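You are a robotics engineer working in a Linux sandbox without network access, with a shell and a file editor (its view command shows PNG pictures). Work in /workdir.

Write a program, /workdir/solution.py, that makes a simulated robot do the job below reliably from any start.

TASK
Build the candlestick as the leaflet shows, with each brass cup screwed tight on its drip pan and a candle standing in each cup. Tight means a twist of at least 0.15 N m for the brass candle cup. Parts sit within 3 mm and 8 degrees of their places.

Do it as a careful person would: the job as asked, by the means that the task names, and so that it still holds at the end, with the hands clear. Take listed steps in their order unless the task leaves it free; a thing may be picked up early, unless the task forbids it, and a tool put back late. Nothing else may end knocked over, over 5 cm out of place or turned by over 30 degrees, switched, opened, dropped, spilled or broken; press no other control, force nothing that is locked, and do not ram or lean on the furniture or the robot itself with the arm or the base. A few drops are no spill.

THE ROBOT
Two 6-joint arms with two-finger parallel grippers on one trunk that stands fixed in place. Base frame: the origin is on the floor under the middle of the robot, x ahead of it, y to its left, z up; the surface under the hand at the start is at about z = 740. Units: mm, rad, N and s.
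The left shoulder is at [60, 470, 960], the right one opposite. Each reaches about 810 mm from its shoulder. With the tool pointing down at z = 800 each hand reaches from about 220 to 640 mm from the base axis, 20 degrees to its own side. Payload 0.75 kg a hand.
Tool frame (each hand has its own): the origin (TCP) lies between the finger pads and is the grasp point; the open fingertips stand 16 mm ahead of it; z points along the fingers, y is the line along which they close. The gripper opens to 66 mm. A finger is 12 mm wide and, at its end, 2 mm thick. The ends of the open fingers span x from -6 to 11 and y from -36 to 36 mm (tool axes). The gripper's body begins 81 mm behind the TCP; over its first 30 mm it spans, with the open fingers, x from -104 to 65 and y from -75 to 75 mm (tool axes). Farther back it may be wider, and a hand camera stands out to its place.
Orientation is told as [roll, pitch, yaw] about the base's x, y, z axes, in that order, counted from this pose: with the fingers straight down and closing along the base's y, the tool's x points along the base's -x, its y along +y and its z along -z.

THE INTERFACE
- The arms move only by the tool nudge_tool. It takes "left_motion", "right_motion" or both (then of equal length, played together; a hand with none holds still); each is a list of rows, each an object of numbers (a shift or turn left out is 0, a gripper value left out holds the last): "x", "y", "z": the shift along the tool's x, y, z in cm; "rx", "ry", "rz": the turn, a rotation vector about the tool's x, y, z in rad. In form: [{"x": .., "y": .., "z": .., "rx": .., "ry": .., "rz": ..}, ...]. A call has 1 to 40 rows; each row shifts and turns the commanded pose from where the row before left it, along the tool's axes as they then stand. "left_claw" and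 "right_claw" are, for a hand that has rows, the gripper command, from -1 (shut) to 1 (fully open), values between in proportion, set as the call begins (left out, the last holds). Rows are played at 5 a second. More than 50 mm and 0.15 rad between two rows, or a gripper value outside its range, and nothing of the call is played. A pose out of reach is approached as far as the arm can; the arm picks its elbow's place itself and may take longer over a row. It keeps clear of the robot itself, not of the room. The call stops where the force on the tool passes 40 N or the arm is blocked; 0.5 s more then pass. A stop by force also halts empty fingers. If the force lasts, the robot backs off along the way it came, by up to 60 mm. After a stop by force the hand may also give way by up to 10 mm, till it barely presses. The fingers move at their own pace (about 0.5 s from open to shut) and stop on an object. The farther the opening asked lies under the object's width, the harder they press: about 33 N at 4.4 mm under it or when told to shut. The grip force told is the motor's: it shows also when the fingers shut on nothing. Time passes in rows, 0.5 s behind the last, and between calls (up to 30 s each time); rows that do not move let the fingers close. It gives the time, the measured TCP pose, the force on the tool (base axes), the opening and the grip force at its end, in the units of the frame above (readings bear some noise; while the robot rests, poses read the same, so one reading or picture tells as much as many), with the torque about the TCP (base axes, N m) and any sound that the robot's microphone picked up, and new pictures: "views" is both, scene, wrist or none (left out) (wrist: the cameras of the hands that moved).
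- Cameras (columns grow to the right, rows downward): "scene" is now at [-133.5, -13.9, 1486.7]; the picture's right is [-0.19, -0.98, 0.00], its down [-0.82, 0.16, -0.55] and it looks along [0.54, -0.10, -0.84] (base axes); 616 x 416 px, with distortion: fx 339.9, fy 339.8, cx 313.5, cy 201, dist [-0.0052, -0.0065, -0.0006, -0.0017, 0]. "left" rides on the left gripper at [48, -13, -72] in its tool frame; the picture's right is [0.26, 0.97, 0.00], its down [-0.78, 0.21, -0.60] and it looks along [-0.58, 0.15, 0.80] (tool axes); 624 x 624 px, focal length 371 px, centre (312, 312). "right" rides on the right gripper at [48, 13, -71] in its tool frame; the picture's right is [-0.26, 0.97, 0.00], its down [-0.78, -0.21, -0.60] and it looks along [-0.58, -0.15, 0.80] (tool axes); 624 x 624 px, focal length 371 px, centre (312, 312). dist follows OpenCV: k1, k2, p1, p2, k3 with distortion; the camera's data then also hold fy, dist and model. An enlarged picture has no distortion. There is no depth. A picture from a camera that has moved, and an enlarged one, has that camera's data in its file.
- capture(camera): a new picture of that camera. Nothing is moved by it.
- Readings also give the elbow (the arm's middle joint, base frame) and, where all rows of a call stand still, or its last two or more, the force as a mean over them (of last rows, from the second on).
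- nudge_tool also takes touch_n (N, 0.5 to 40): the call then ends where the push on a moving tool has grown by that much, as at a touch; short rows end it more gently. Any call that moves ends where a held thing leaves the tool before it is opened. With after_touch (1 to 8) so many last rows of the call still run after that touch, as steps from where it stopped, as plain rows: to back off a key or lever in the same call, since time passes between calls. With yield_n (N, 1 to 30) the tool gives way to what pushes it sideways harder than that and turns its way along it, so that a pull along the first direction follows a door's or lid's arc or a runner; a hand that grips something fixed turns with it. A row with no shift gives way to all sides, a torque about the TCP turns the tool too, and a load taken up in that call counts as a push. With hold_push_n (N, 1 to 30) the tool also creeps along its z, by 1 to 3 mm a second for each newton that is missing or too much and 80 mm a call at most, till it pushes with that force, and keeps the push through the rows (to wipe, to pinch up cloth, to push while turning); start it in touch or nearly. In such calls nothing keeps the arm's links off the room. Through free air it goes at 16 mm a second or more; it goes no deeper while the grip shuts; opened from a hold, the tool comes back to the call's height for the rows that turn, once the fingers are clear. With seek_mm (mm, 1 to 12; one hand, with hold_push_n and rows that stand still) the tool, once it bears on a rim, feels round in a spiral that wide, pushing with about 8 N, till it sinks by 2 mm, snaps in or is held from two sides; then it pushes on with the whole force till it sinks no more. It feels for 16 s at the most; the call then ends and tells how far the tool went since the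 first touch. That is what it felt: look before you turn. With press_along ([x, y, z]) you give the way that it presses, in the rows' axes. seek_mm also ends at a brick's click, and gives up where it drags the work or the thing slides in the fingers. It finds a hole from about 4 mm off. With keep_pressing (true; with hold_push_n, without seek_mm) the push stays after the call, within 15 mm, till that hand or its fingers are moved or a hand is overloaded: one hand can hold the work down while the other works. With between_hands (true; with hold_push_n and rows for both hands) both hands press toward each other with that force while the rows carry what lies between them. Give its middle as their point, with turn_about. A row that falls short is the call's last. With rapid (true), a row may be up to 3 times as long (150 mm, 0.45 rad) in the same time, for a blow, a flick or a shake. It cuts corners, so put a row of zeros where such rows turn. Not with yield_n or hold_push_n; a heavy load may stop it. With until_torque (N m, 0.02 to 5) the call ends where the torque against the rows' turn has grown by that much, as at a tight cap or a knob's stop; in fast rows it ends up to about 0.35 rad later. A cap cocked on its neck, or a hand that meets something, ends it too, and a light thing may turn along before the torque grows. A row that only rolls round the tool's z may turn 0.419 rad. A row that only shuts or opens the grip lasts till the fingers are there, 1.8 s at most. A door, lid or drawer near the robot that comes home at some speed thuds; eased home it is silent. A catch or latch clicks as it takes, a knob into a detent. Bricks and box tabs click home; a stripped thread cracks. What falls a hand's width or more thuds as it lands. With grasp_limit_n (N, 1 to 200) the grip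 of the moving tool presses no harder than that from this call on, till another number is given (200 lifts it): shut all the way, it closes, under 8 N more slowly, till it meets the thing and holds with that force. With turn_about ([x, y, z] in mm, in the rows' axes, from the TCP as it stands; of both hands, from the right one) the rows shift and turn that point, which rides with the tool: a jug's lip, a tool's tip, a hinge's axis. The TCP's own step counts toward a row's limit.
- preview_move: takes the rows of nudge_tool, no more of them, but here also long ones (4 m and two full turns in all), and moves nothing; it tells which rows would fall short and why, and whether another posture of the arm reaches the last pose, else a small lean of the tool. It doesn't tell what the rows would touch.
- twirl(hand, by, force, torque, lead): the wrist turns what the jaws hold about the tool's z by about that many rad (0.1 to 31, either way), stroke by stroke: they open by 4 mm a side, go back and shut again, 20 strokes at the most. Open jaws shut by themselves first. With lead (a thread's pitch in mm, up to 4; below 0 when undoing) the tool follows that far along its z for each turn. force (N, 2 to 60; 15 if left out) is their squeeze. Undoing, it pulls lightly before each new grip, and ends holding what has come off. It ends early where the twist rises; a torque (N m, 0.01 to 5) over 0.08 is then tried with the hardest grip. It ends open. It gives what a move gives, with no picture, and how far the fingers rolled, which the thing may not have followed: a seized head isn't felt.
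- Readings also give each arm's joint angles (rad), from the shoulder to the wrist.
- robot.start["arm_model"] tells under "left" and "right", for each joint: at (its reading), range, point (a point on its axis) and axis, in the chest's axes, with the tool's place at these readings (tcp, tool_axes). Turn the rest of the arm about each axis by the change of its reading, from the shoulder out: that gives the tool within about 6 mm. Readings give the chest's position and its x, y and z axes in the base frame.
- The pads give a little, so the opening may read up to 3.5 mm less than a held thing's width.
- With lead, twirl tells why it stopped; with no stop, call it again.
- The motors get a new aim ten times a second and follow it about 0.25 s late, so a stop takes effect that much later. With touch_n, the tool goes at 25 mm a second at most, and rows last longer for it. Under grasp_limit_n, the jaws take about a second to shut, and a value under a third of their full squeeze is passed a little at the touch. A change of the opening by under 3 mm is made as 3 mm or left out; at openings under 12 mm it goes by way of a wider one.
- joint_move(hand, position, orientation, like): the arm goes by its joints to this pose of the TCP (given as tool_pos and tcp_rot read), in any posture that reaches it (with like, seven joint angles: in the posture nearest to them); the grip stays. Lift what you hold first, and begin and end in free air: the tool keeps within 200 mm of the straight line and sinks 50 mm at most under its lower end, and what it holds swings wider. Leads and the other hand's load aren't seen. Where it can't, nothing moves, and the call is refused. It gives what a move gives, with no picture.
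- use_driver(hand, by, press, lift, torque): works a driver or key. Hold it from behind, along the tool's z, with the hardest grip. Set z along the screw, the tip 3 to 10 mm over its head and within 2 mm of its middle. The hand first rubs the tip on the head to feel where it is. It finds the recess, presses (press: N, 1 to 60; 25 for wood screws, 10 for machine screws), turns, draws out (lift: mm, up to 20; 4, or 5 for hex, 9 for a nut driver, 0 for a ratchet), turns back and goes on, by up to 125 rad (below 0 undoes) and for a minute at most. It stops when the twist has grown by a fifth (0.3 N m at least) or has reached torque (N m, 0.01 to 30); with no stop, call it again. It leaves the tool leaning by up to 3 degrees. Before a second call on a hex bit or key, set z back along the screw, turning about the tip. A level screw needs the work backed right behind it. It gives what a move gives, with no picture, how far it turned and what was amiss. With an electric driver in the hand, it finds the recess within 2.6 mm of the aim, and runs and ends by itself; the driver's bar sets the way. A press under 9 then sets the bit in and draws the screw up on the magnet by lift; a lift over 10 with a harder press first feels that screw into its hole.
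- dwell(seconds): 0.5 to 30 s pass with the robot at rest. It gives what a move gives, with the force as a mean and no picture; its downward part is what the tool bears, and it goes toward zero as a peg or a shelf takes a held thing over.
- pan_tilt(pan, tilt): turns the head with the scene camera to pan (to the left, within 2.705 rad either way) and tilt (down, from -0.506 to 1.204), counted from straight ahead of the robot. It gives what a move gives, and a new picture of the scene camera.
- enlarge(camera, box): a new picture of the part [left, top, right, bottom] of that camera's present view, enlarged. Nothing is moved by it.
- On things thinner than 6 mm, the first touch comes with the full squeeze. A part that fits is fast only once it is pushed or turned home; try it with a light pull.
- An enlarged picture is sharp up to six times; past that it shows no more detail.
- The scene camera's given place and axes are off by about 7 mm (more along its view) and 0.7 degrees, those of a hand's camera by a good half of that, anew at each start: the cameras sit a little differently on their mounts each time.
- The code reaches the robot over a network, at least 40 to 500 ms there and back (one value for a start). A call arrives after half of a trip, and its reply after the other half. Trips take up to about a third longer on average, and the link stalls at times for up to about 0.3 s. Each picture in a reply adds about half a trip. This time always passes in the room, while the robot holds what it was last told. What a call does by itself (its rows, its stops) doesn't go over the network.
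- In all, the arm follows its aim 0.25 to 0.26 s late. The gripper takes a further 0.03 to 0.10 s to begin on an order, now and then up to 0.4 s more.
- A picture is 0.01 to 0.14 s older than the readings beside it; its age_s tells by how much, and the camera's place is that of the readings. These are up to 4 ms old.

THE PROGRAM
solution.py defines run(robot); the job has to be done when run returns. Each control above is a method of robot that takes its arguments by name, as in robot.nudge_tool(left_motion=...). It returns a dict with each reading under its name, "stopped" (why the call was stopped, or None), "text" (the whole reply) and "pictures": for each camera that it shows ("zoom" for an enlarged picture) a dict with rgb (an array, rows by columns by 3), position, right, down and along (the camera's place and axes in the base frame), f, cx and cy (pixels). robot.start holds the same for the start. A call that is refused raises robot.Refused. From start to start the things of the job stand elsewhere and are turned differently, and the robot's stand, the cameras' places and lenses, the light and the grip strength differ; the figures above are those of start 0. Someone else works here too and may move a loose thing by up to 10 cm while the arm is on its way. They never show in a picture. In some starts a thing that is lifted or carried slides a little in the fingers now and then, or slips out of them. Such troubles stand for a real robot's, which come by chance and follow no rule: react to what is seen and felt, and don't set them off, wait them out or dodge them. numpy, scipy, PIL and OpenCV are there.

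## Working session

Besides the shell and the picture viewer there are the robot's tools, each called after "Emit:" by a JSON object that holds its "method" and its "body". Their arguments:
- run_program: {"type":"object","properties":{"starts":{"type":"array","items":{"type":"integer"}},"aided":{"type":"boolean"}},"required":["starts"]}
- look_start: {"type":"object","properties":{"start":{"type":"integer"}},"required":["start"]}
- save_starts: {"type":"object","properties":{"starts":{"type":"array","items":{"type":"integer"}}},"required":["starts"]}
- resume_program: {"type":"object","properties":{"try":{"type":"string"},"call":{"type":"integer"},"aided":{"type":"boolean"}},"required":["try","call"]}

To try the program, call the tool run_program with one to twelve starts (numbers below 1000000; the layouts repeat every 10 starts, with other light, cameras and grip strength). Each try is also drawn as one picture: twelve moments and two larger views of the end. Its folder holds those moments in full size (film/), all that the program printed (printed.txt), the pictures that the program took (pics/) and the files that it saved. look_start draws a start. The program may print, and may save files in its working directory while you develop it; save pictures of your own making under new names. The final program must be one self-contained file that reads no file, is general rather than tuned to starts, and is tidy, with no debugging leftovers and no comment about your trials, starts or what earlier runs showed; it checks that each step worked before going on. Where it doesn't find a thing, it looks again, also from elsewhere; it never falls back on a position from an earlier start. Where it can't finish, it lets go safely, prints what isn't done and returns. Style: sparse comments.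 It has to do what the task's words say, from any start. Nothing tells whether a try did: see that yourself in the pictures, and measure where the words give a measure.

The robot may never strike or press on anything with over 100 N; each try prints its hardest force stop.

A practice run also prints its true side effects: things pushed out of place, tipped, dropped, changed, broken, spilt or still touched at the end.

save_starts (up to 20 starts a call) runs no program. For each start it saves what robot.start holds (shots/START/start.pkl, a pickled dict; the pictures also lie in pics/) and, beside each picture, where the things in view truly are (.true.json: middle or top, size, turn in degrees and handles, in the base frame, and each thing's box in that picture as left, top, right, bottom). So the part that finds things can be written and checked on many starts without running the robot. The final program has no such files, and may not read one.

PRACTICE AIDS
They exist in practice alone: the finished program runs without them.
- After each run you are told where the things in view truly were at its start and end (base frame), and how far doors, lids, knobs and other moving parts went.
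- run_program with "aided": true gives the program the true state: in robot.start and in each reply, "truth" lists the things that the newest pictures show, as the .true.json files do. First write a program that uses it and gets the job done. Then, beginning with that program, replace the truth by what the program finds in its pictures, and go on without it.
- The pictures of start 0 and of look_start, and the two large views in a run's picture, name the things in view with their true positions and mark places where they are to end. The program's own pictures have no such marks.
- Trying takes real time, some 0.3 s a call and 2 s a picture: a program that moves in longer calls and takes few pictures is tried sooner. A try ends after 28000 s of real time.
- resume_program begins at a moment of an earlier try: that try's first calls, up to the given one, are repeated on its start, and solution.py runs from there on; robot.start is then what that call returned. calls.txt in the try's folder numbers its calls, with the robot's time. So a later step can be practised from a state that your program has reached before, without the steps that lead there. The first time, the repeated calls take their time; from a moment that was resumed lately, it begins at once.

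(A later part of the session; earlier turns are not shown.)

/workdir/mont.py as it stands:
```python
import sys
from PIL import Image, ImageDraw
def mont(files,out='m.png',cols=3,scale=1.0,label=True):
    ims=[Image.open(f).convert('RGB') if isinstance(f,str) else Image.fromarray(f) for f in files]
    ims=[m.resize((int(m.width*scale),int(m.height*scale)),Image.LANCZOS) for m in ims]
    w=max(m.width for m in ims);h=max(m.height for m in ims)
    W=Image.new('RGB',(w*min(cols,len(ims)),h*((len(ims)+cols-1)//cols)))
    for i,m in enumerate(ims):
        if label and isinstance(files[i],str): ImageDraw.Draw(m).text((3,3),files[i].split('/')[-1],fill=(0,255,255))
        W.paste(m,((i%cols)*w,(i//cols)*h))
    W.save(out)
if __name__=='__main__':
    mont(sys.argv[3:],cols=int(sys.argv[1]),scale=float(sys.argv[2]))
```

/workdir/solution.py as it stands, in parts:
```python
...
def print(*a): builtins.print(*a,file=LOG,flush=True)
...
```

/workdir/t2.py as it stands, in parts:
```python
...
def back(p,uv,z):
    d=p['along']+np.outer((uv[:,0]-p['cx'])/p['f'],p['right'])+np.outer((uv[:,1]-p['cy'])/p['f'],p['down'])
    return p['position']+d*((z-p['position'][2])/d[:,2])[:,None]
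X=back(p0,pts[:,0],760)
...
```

View /workdir/m.png

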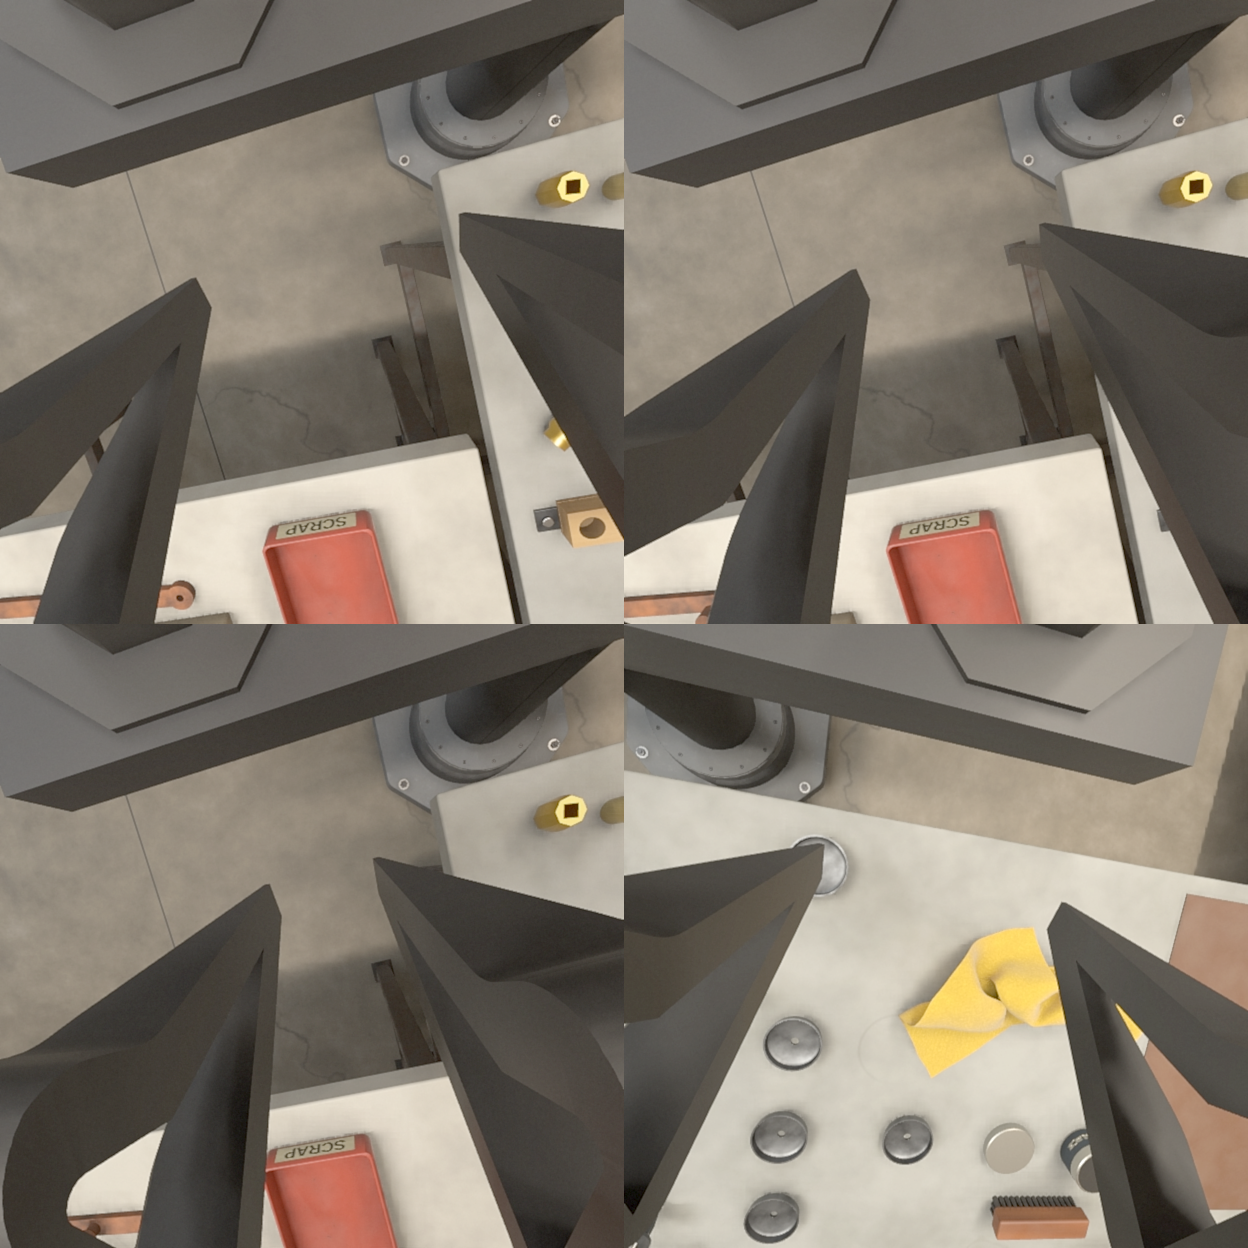

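```bash
cd /workdir
cat > dev/a_core.py <<'E'
"""Builds the candlestick: foot, ball, long arm, spacer, short arm, pans, cups, candles."""
import cv2
import numpy as np
from scipy.spatial.transform import Rotation

TABLE = 740.0
UP = np.array([0.0, 0.0, 1.0])
HANDS = ("left", "right")


# ---------------------------------------------------------------- geometry

def rot_x(a):
    c, s = np.cos(a), np.sin(a)
    return np.array([[1, 0, 0], [0, c, -s], [0, s, c]])


def rot_y(a):
    c, s = np.cos(a), np.sin(a)
    return np.array([[c, 0, s], [0, 1, 0], [-s, 0, c]])


def rot_z(a):
    c, s = np.cos(a), np.sin(a)
    return np.array([[c, -s, 0], [s, c, 0], [0, 0, 1]])


def rot_exp(w):
    return cv2.Rodrigues(np.asarray(w, float))[0]


def rot_log(R):
    return Rotation.from_matrix(R).as_rotvec()


def frame(p=(0, 0, 0), R=None):
    T = np.eye(4)
    T[:3, 3] = p
    if R is not None:
        T[:3, :3] = R
    return T


def inv(T):
    return frame(-T[:3, :3].T @ T[:3, 3], T[:3, :3].T)


def apply(T, X):
    return np.asarray(X, float) @ T[:3, :3].T + T[:3, 3]


def twist(v):
    return frame(v[:3], rot_exp(v[3:]))


def untwist(T):
    return np.r_[T[:3, 3], rot_log(T[:3, :3])]


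def shifted(T, d):
    return frame(T[:3, 3] + d, T[:3, :3])


def blend(A, B, s):
    w = rot_log(A[:3, :3].T @ B[:3, :3])
    return frame(A[:3, 3] + s * (B[:3, 3] - A[:3, 3]), A[:3, :3] @ rot_exp(s * w))


def norm(v):
    return float(np.linalg.norm(v))


def unit(v):
    return np.asarray(v, float) / max(norm(v), 1e-9)


def wrap(a, period=2 * np.pi):
    return (a + period / 2) % period - period / 2


def heading(v):
    return float(np.arctan2(v[1], v[0]))


def flat(az):
    return np.array([np.cos(az), np.sin(az), 0.0])

E
cat > dev/c_shapes.py <<'E'

# ---------------------------------------------------------------- shapes of the parts

IRON, BRASS, WAX, STEEL, BLACK, LINE, HOLE = range(7)


def ring(r, z, n=32, x=0.0, phase=0.0):
    a = phase + np.arange(n) * 2 * np.pi / n
    return np.stack([x + r * np.cos(a), r * np.sin(a), np.full(n, float(z))], 1)


def square(side, z):
    return ring(side / np.sqrt(2), z, 4, phase=np.pi / 4)


def lathe(profile, n=32, x=0.0, phase=0.0):
    return np.vstack([ring(r, z, n, x, phase) for r, z in profile])


class Shape:
    """Convex pieces (points, stuff) and inner outlines (points, stuff, piece, side they show on)."""

    def __init__(self, pieces, loops=()):
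        self.V = np.vstack([p[0] for p in list(pieces) + list(loops)])
        ends = np.cumsum([0] + [len(p[0]) for p in list(pieces) + list(loops)])
        spans = list(zip(ends[:-1], ends[1:]))
        self.pieces = [(a, b, p[1]) for (a, b), p in zip(spans, pieces)]
        self.loops = [(a, b) + tuple(p[1:]) for (a, b), p in zip(spans[len(pieces):], loops)]
        self.middle = (self.V.min(0) + self.V.max(0)) / 2
        self.radius = float(np.linalg.norm(self.V - self.middle, axis=1).max())


def stud(top, length, x=0.0):
    return lathe([(2.95, top - length), (2.95, top - 1.0), (2.05, top)], 16, x), STEEL


def spline(points, n):
    points = np.array(points, float)
    k = np.r_[0, np.cumsum(np.linalg.norm(np.diff(points, axis=0), axis=1) ** 0.5)]
    return CubicSpline(k, points, bc_type="natural")(np.linspace(0, k[-1], n))


def arm_shape(hub, reach, seat, top, path, width, thick):
    pieces = [(lathe([(12.4, 0), (12.4, hub - 1.5), (11.0, hub)]), IRON)]
    loops = [(square(10.8, hub), LINE, 0, 1)]
    line = spline(path, 13)
    along = np.gradient(line, axis=0)
    across = along[:, ::-1] * [-1, 1] / np.linalg.norm(along, axis=1)[:, None]
    for s in (1, -1):
        cuts = [[[s * q[0], y, q[1]] for q in (p + n * thick / 2, p - n * thick / 2)
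                 for y in (-width / 2, width / 2)] for p, n in zip(line, across)]
        pieces += [(np.array(a + b), IRON) for a, b in zip(cuts, cuts[1:])]
        pieces += [(lathe([(12.4, seat - 3.5), (12.4, seat)], 24, s * reach), IRON), stud(top, top - seat, s * reach)]
    return Shape(pieces, loops)
E
cat > dev/d_edges.py <<'E'

# ---------------------------------------------------------------- pictures and edge fitting

class View:
    """A picture as brightness and yellowness, with the lens and the camera's frame."""

    def __init__(self, rgb, f, cx, cy, T):
        self.rgb, self.f, self.c, self.T = rgb, f, np.array([cx, cy]), T
        self.h, self.w = rgb.shape[:2]
        self._layers = None

    @classmethod
    def of(cls, pic):
        T = frame(pic["position"], np.stack([pic["right"], pic["down"], pic["along"]], 1))
        T[:3, :3] = Rotation.from_matrix(T[:3, :3]).as_matrix()
        return cls(np.ascontiguousarray(pic["rgb"][..., :3]), pic["f"], pic["cx"] - 0.5, pic["cy"] - 0.5, T)

    @property
    def layers(self):
        if self._layers is None:
            c = cv2.GaussianBlur(self.rgb.astype(np.float32), (0, 0), 0.7)
            self._layers = cv2.transform(c, np.float32([[0.33, 0.42, 0.25], [0.6, 0.4, -1.0]]))
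        return self._layers

    def pixel(self, P):
        return self.c + self.f * P[..., :2] / np.maximum(P[..., 2:], 5.0)

    def project(self, X):
        return self.pixel(apply(inv(self.T), X))

    def ray(self, uv):
        d = (np.asarray(uv, float) - self.c) / self.f
        return np.concatenate([d, np.ones(d.shape[:-1] + (1,))], -1) @ self.T[:3, :3].T

    def on_plane(self, uv, z):
        d = self.ray(uv)
        return self.T[:3, 3] + d * (z - self.T[2, 3]) / d[..., 2:]

    def inside(self, uv, rim=3):
        return (uv[..., 0] > rim) & (uv[..., 0] < self.w - 1 - rim) & (uv[..., 1] > rim) & (uv[..., 1] < self.h - 1 - rim)

    def sample(self, uv, image=None):
        uv = np.asarray(uv, np.float32)
        image = self.layers if image is None else image
        out = cv2.remap(image, uv.reshape(len(uv), -1, 2), None, cv2.INTER_LINEAR, borderMode=cv2.BORDER_REPLICATE)
        return out.reshape(uv.shape[:-1] + image.shape[2:])


class Outline:
    """Points on the visible edges of bodies (shape, frame in the camera); the first `count` bodies give points."""

    def __init__(self, view, bodies, count, step=5.0, margin=2.0):
        polygons = []
        for k, (shape, T) in enumerate(bodies):
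            P = apply(T, shape.V)
            uv = view.pixel(P)
            first = len(polygons)
            for a, b, stuff in shape.pieces:
                ok = P[a:b, 2].min() > 5 or stuff == BLACK
                hull = a + cv2.convexHull(uv[a:b].astype(np.float32), returnPoints=False)[:, 0]
                polygons.append((k, hull, uv[hull], stuff, norm(P[a:b].mean(0)), -1, ok))
            eye = inv(T)[:3, 3]
            for a, b, stuff, piece, side in shape.loops if k < count else ():
                sight = eye - shape.V[a:b].mean(0)
                if side * sight[2] > 0.25 * norm(sight) and polygons[first + piece][6]:
                    loop = np.arange(a, b)
                    if cv2.contourArea(uv[loop].astype(np.float32), True) < 0:
                        loop = loop[::-1]
                    polygons.append((k, loop, uv[loop], stuff, 0.0, first + piece, True))
        self.label = np.full((view.h, view.w), -1, np.int16)
        for i in sorted(range(len(polygons)), key=lambda i: -polygons[i][4]):
            if polygons[i][5] < 0 and polygons[i][6]:
                corners = np.round(np.clip(polygons[i][2], -9000, 9000) * 8).astype(np.int32)
                cv2.fillConvexPoly(self.label, corners, i, cv2.LINE_8, 3)
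        rows = []
        for i, (k, index, uv, stuff, _, host, ok) in enumerate(polygons):
            if k >= count or not ok:
                continue
            side = np.roll(uv, -1, 0) - uv
            size = np.maximum(np.hypot(*side.T), 1e-6)
            arc = np.r_[0, np.cumsum(size)]
            s = np.arange(step / 2, min(arc[-1], 4000), step)
            j = np.searchsorted(arc, s) - 1
            mix = (s - arc[j]) / size[j]
            rows.append(np.c_[uv[j] + side[j] * mix[:, None], side[j, 1] / size[j], -side[j, 0] / size[j],
                              index[j], np.roll(index, -1)[j], mix, np.full((len(s), 4), (k, stuff, i, host))])
        rows = np.vstack(rows) if rows else np.zeros((0, 11))
        rows = rows[view.inside(rows[:, :2], margin + 3)]
        stuffs = np.array([p[3] for p in polygons] + [-1])
        owners = np.array([p[0] for p in polygons] + [-1])

        def label_at(offset):
            at = np.round(rows[:, :2] + offset * rows[:, 2:4]).astype(int)
            return self.label[at[:, 1], at[:, 0]]

        inner, outer, rim = label_at(-1.5), label_at(margin), label_at(0.9)
        body, stuff, piece, host = rows[:, 7:].T.astype(int)
        shown = (owners[inner] == body) & (stuffs[inner] == stuff) & (label_at(0) >= 0)
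        behind = np.array([p[4] for p in polygons] + [1e9])
        dark = np.isin(stuffs, (IRON, BLACK))
        clear = lambda j: (j < 0) | ((behind[j] > behind[piece]) & (stuffs[j] != stuff) & ~(dark[j] & dark[piece]))
        keep = np.where(host < 0, shown & clear(outer) & (clear(rim) | (rim == piece)), (inner == host) & (outer == host))
        rows = rows[keep]
        self.owner = owners
        self.uv, self.normal = rows[:, :2], rows[:, 2:4]
        self.a, self.b, self.mix = rows[:, 4].astype(int), rows[:, 5].astype(int), rows[:, 6:7]
        self.body, self.stuff = rows[:, 7].astype(int), rows[:, 8].astype(int)
        self.X = np.zeros((len(rows), 3))
        for k in range(count):
            m = self.body == k
            V = bodies[k][0].V
            self.X[m] = V[self.a[m]] * (1 - self.mix[m]) + V[self.b[m]] * self.mix[m]


def edge_strength(inner, outer, stuff):
    """How well the step from the inner to the outer colour suits an edge of that stuff."""
    level = 0.5 * (inner[..., 0] + outer[..., 0]) + 25
    light = (outer[..., 0] - inner[..., 0]) / level
    yellow = (inner[..., 1] - outer[..., 1]) / level
    stuff = stuff.reshape((-1,) + (1,) * (light.ndim - 1))
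    dark = np.hypot(np.maximum(light, -0.35 * light), 0.8 * np.minimum(yellow, 0))
    gold = np.hypot(np.maximum(yellow, 0), 0.35 * light)
    return np.where((stuff == BRASS) | (stuff == WAX), gold,
                    np.where((stuff == LINE) | (stuff == STEEL), np.hypot(light, 0.7 * yellow), dark))


def best_shift(view, line, reach):
    """The shift of the whole outline, in pixels, that puts it on edges, and how well it does."""
    pick = np.unique(np.linspace(0, len(line.uv) - 1, 140).astype(int))
    stride = max(1.5, reach / 20)
    grid = np.arange(-reach, reach + 0.1, stride)
    shifts = np.stack(np.meshgrid(grid, grid), -1).reshape(-1, 2)
    shifts = shifts[np.hypot(*shifts.T) <= reach]
    at = line.uv[pick, None] + shifts
    off = line.normal[pick, None] * max(1.5, 0.8 * stride)
    strength = edge_strength(view.sample(at - off), view.sample(at + off), line.stuff[pick])
    score = (strength / (strength + 0.15) * view.inside(at)).mean(0) * (1 - 0.12 * (shifts ** 2).sum(1) / reach ** 2)
    return shifts[np.argmax(score)], float(score.max())


def find_edges(view, line, reach):
    """For each outline point: how far along its normal the edge lies, and a weight."""
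    steps = np.arange(-int(reach) - 2, int(reach) + 3)
    at = line.uv[:, None] + line.normal[:, None] * steps[:, None]
    side = line.normal[:, None, ::-1] * [-1.3, 1.3]
    strip = (view.sample(at - side) + view.sample(at) + view.sample(at + side)) / 3
    strength = edge_strength(strip[:, :-2], strip[:, 2:], line.stuff)
    slope = np.linalg.norm((strip[:, 2:] - strip[:, :-2]) * np.float32([1, 0.7]), axis=2)
    peak = (slope[:, 1:-1] >= slope[:, :-2]) & (slope[:, 1:-1] >= slope[:, 2:])
    merit = strength[:, 1:-1] / (strength[:, 1:-1] + 0.25) * peak * np.exp(-0.5 * (steps[2:-2] / (0.7 * reach)) ** 2)
    j = merit.argmax(1) + 1
    i = np.arange(len(j))
    before, here, after = slope[i, j - 1], slope[i, j], slope[i, j + 1]
    offset = steps[j + 1] + np.clip(0.5 * (before - after) / np.minimum(before - 2 * here + after, -1e-6), -0.5, 0.5)
    weight = np.clip((strength[i, j] - 0.035) / 0.12, 0, 1) * peak[i, j - 1]
    return offset, weight


def edge_rows(view, line, frames):
    """Change of each point's normal offset with a small move (shift, turn) of its body in its own axes."""
    J = np.zeros((len(line.uv), 6))
    for k, T in enumerate(frames):
        m = line.body == k
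        P = apply(T, line.X[m])
        n = line.normal[m]
        g = view.f / P[:, 2:] * np.c_[n, -(n * P[:, :2]).sum(1) / P[:, 2]] @ T[:3, :3]
        J[m] = np.c_[g, np.cross(line.X[m], g)]
    return J


class Fit:
    """Frame T of a rigid group in the camera; H and v say what the edges alone tell about a small move from it."""

    def __init__(self, T, H, v, share, count):
        self.T, self.H, self.v, self.share, self.count = T, H, v, share, count


def fit_edges(view, group, T, prior, hiding=(), search=0.0, reaches=(7, 5, 3, 2.5, 2)):
    """Fits a group [(shape, frame in the group)] whose frame in the camera is near T; prior is a 6 x 6 information matrix."""
    start = T

    def outline(T):
        return Outline(view, [(s, T @ F) for s, F in group] + list(hiding), len(group), step)

    size = max(norm(apply(F, s.middle)) * 0.3 + s.radius for s, F in group) * view.f / max(T[2, 3], 40)
    step = float(np.clip(size / 18, 2.5, 7))
    for index, reach in enumerate(((None,) if search else ()) + tuple(reaches)):
        line = outline(T)
        if len(line.uv) < 10:
            return Fit(start, np.zeros((6, 6)), np.zeros(6), 0.0, 0)
        for k, (_, F) in enumerate(group):
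            line.X[line.body == k] = apply(F, line.X[line.body == k])
        line.body[:] = 0
        J = edge_rows(view, line, [T])
        if reach is None:
            offset = line.normal @ best_shift(view, line, search)[0]
            weight, reach = np.ones(len(offset)), 1e3
        else:
            offset, weight = find_edges(view, line, reach)
        moved, move = untwist(inv(start) @ T), np.zeros(6)
        noise = max(0.6, 0.3 * min(reach, 6)) * np.sqrt(max(1.0, len(offset) / 40))
        for scale in (1.0, 0.5, 0.35, 0.35):
            w = weight / (1 + ((offset - J @ move) / (scale * reach)) ** 2) ** 2 / noise ** 2
            H, v = (J.T * w) @ J, (J.T * w) @ offset
            move = np.linalg.solve(H + prior, v - prior @ moved)
        T = T @ twist(move)
    good = (np.abs(offset - J @ move) < 1.0) & (weight > 0.3)
    return Fit(T, H, v - H @ move, float(good.mean()), int(good.sum()))


def spread(*sigmas):
    return np.diag(1 / np.array(sigmas, float) ** 2)
E
cat > dev/dbg.py <<'E'
import pickle, json, sys
sys.path.insert(0,'/workdir')
from mont import mont
from scipy.interpolate import CubicSpline
np.set_printoptions(suppress=True,linewidth=200,precision=2)
def draw(view,bodies,count=None,gamma=0.7,img=None,step=4,color=None):
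    img=(255*(view.rgb/255.)**gamma).astype(np.uint8) if img is None else img
    line=Outline(view,bodies,len(bodies) if count is None else count,step)
    if len(line.uv):
        off,w=find_edges(view,line,2)
        for p,o,ww in zip(line.uv,off,w):
            cv2.circle(img,(int(p[0]*16),int(p[1]*16)),14,color or ((0,255,0) if abs(o)<1 and ww>0.3 else (255,0,0)),-1,cv2.LINE_AA,4)
    return img
E
cat > tm.py <<'E'
for f in('a_core','c_shapes','d_edges','dbg'): exec(open(f'/workdir/dev/{f}.py').read())
def mk(name,p):
    if name=='spacer': return Shape([(lathe([(p[0],0),(p[1],4.25),(p[2],8.5),(p[3],12.75),(13,17),(p[3],21.25),(p[2],25.5),(p[1],29.75),(p[0],34)],8),BRASS)],[(square(p[4],34),LINE,0,1),(ring(p[0],34,8),LINE,0,1)])
    if name=='ball': return Shape([(lathe([(p[0],0),(p[1],p[8]),(p[2],10),(p[3],15),(20.5,20),(p[3],25),(p[4],30),(p[5],p[6]),(p[7],40)]),IRON)],[(square(p[9],p[10]),LINE,0,1),(ring(p[5],p[6]),LINE,0,1)])
    if name=='candle': return Shape([(lathe([(p[0],0),(p[1],2),(10.5,p[2]),(p[3],p[4])]),WAX),(lathe([(0.7,p[4]),(0.7,p[5])],6),STEEL)],[(ring(10.5,p[2]),LINE,0,1)])
    if name=='pan': return Shape([(lathe([(p[0],0),(25.85,p[5]),(25.85,p[1])]),IRON)],[(ring(p[2],p[1]),LINE,0,1),(ring(p[3],p[4],16),LINE,0,1),(ring(25.85,p[1]),LINE,0,1)])
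    if name=='cup': return Shape([(lathe([(p[0],0),(p[0],p[1])]),BRASS),(lathe([(p[0],p[1]),(p[2],p[3]),(p[4],34)]),BRASS)],[(ring(p[5],34),LINE,1,1)])
INIT=dict(spacer=[10.5,11.6,12.4,12.85,10.8],ball=[14,17,19.3,20.2,19.3,17,35.5,7.7,4.5,10.8,40],candle=[10.3,10.5,66,4,72,79],pan=[25.8,11,24.3,3.5,2.5,3],cup=[10,7,12.5,12,13.5,12.3])
TRUE=dict(spacer=([284,-216,740],-99),ball=([389,-83,740],-83),candle=([293,-166,740],0),pan=([292,337,740],0))
if __name__=='__main__':
  close=pickle.load(open('runs/007_start6/close.pkl','rb'))
  ims=[]
  for name in INIT:
    p=np.array(INIT[name],float); obs=[]
    for n,X,h,r,z in close:
        if n!=name: continue
        v=View.of(z); best=None
        if name=='cup': Ts=[frame([398,101,753],rot_z(a)@rot_y(np.pi/2))@frame([0,0,-17]) for a in np.arange(0,6.2,0.26)]
        else: Ts=[frame(TRUE[name][0],rot_z(np.radians(TRUE[name][1]+a))) for a in((0,45) if name=='spacer' else (0,))]
        for T in Ts:
            f=fit_edges(v,[(mk(name,p),np.eye(4))],inv(v.T)@T,spread(20,20,20,.06,.06,.06),search=170,reaches=(25,18,12,8,6,4,3))
            if best is None or f.count>best.count: best=f
        obs.append([v,best.T])
    for reach in(12,8,6,5,4,3,3,2,2):
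        A=[];b=[]
        for i,(v,T) in enumerate(obs):
            sh=mk(name,p); L=Outline(v,[(sh,T)],1,4); off,w=find_edges(v,L,reach); J=edge_rows(v,L,[T])
            Jp=np.zeros((len(off),len(p)))
            for k in range(len(p)):
                dV=mk(name,p+np.eye(len(p))[k]*.01).V-sh.V; Jp[:,k]=(J[:,:3]*(dV[L.a]*(1-L.mix)+dV[L.b]*L.mix)).sum(1)/.01
            M=np.zeros((len(off),6*len(obs))); M[:,6*i:6*i+6]=J; w=np.sqrt(w)/(1+(off/(reach*.5))**2)
            A.append(np.c_[M,Jp]*w[:,None]);b.append(off*w)
        A=np.vstack(A);b=np.concatenate(b); lam=np.r_[np.tile([.1,.1,.1,300,300,300],len(obs)),np.ones(len(p))*8]
        x=np.linalg.solve(A.T@A+np.diag(lam),A.T@b)
        for i,o in enumerate(obs): o[1]=o[1]@twist(x[6*i:6*i+6])
        p+=x[6*len(obs):]
    print(name,p,[ (v.T@T)[:3,2] for v,T in obs])
    ims+=[draw(v,[(mk(name,p),T)],step=6) for v,T in obs]
  mont(ims,cols=3,scale=0.75)
E
python3 tm.py
```

```text
spacer [11.12 12.71 13.2  13.47 10.91] [array([-0.04,  0.  ,  1.  ]), array([-0.03,  0.02,  1.  ])]
ball [13.72 16.76 18.9  19.79 19.4  16.17 37.25  7.7   5.2  10.64 39.92] [array([-0.04,  0.02,  1.  ]), array([-0.04,  0.02,  1.  ])]
candle [10.51 10.51 66.81  4.09 73.88 80.32] [array([-0.04,  0.01,  1.  ])]
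pan [25.72 11.63 24.31  3.6   3.81  3.02] [array([-0.09,  0.03,  1.  ]), array([-0.  ,  0.07,  1.  ])]
cup [10.17  6.73 13.12 11.68 13.12 11.82] [array([ 0.14,  0.99, -0.06]), array([ 0.13,  0.99, -0.07])]
```

View /workdir/m.png

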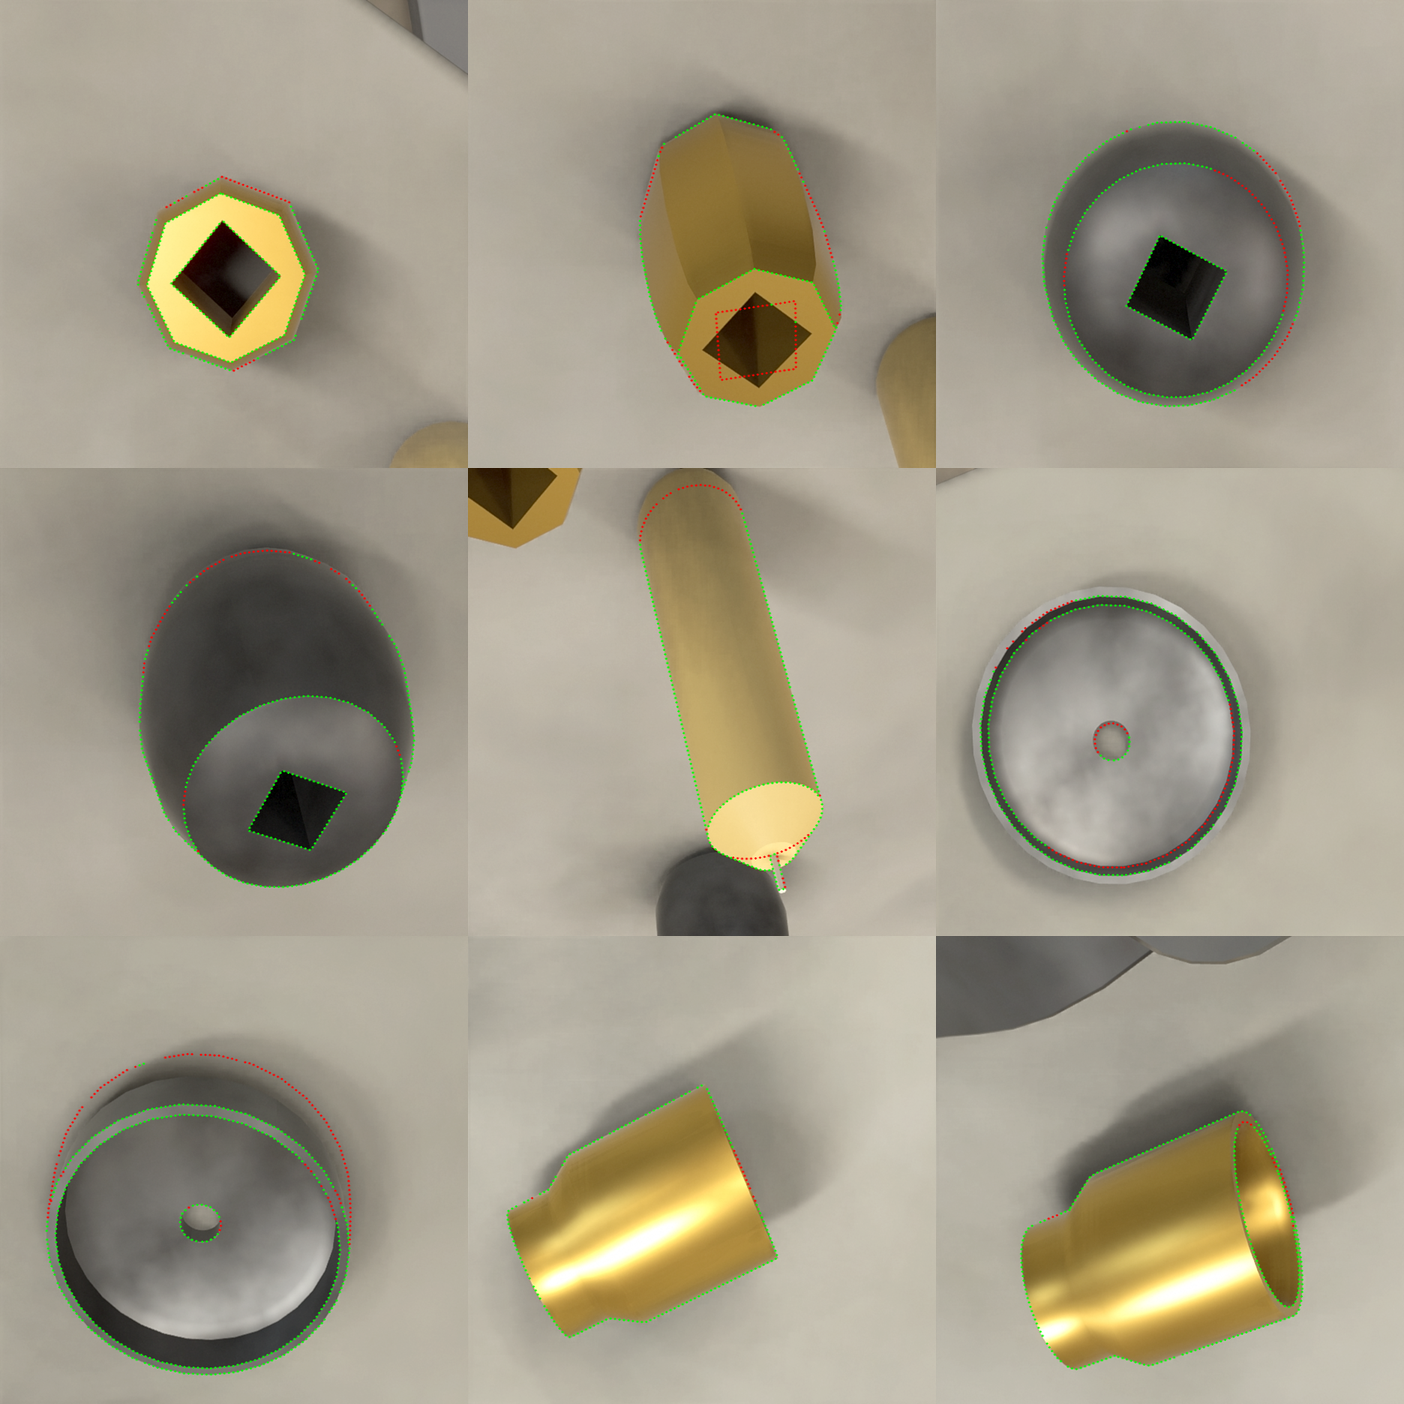

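```bash
cd /workdir && ls -la . dev runs | head -100
```

```text
.:
total 4924
drwxr-xr-x  7 agent agent    4096 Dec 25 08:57 .
drwxr-xr-x 22 root  root     4096 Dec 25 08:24 ..
drwxr-xr-x  2 agent agent    4096 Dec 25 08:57 dev
-rw-r--r--  1 agent agent 2015713 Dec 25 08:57 m.png
-rw-r--r--  1 agent agent 2947837 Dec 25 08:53 m2.png
-rw-r--r--  1 agent agent     727 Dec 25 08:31 mont.py
drwxr-xr-x  2 agent agent    4096 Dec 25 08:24 pics
drwxr-xr-x 17 agent agent    4096 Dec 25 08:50 runs
drwxr-xr-x 22 agent agent    4096 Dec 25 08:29 shots
-rw-r--r--  1 agent agent     656 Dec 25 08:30 show.py
-rw-r--r--  1 agent agent    5609 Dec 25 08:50 solution.py
drwxr-xr-x  3 agent agent    4096 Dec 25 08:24 start0
-rw-r--r--  1 agent agent     790 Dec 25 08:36 t1.py
-rw-r--r--  1 agent agent    1773 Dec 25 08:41 t2.py
-rw-r--r--  1 agent agent     559 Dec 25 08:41 t3.py
-rw-r--r--  1 agent agent    1326 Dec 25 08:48 t4.py
-rw-r--r--  1 agent agent     853 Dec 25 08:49 t5.py
-rw-r--r--  1 agent agent    2999 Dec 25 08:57 tm.py

dev:
total 36
drwxr-xr-x 2 agent agent  4096 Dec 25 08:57 .
drwxr-xr-x 7 agent agent  4096 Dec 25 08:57 ..
-rw-r--r-- 1 agent agent  1691 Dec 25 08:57 a_core.py
-rw-r--r-- 1 agent agent  2868 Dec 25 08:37 base0.py
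-rw-r--r-- 1 agent agent  2254 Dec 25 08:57 c_shapes.py
-rw-r--r-- 1 agent agent 10503 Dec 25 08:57 d_edges.py
-rw-r--r-- 1 agent agent   655 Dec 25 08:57 dbg.py

runs:
total 68
drwxr-xr-x 17 agent agent 4096 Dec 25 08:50 .
drwxr-xr-x  7 agent agent 4096 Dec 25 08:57 ..
drwxr-xr-x  3 agent agent 4096 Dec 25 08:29 002_start1
drwxr-xr-x  4 agent agent 4096 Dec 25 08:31 003_start0
drwxr-xr-x  4 agent agent 4096 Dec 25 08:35 004_start0
drwxr-xr-x  4 agent agent 4096 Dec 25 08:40 005_start0
drwxr-xr-x  4 agent agent 4096 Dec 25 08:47 006_start0
drwxr-xr-x  4 agent agent 4096 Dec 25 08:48 006_start1
drwxr-xr-x  4 agent agent 4096 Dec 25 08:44 006_start2
drwxr-xr-x  4 agent agent 4096 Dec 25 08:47 006_start3
drwxr-xr-x  4 agent agent 4096 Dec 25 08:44 006_start4
drwxr-xr-x  4 agent agent 4096 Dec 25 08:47 006_start5
drwxr-xr-x  4 agent agent 4096 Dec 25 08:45 006_start6
drwxr-xr-x  4 agent agent 4096 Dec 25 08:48 006_start7
drwxr-xr-x  4 agent agent 4096 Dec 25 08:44 006_start8
drwxr-xr-x  4 agent agent 4096 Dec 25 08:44 006_start9
drwxr-xr-x  4 agent agent 4096 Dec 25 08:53 007_start6
```

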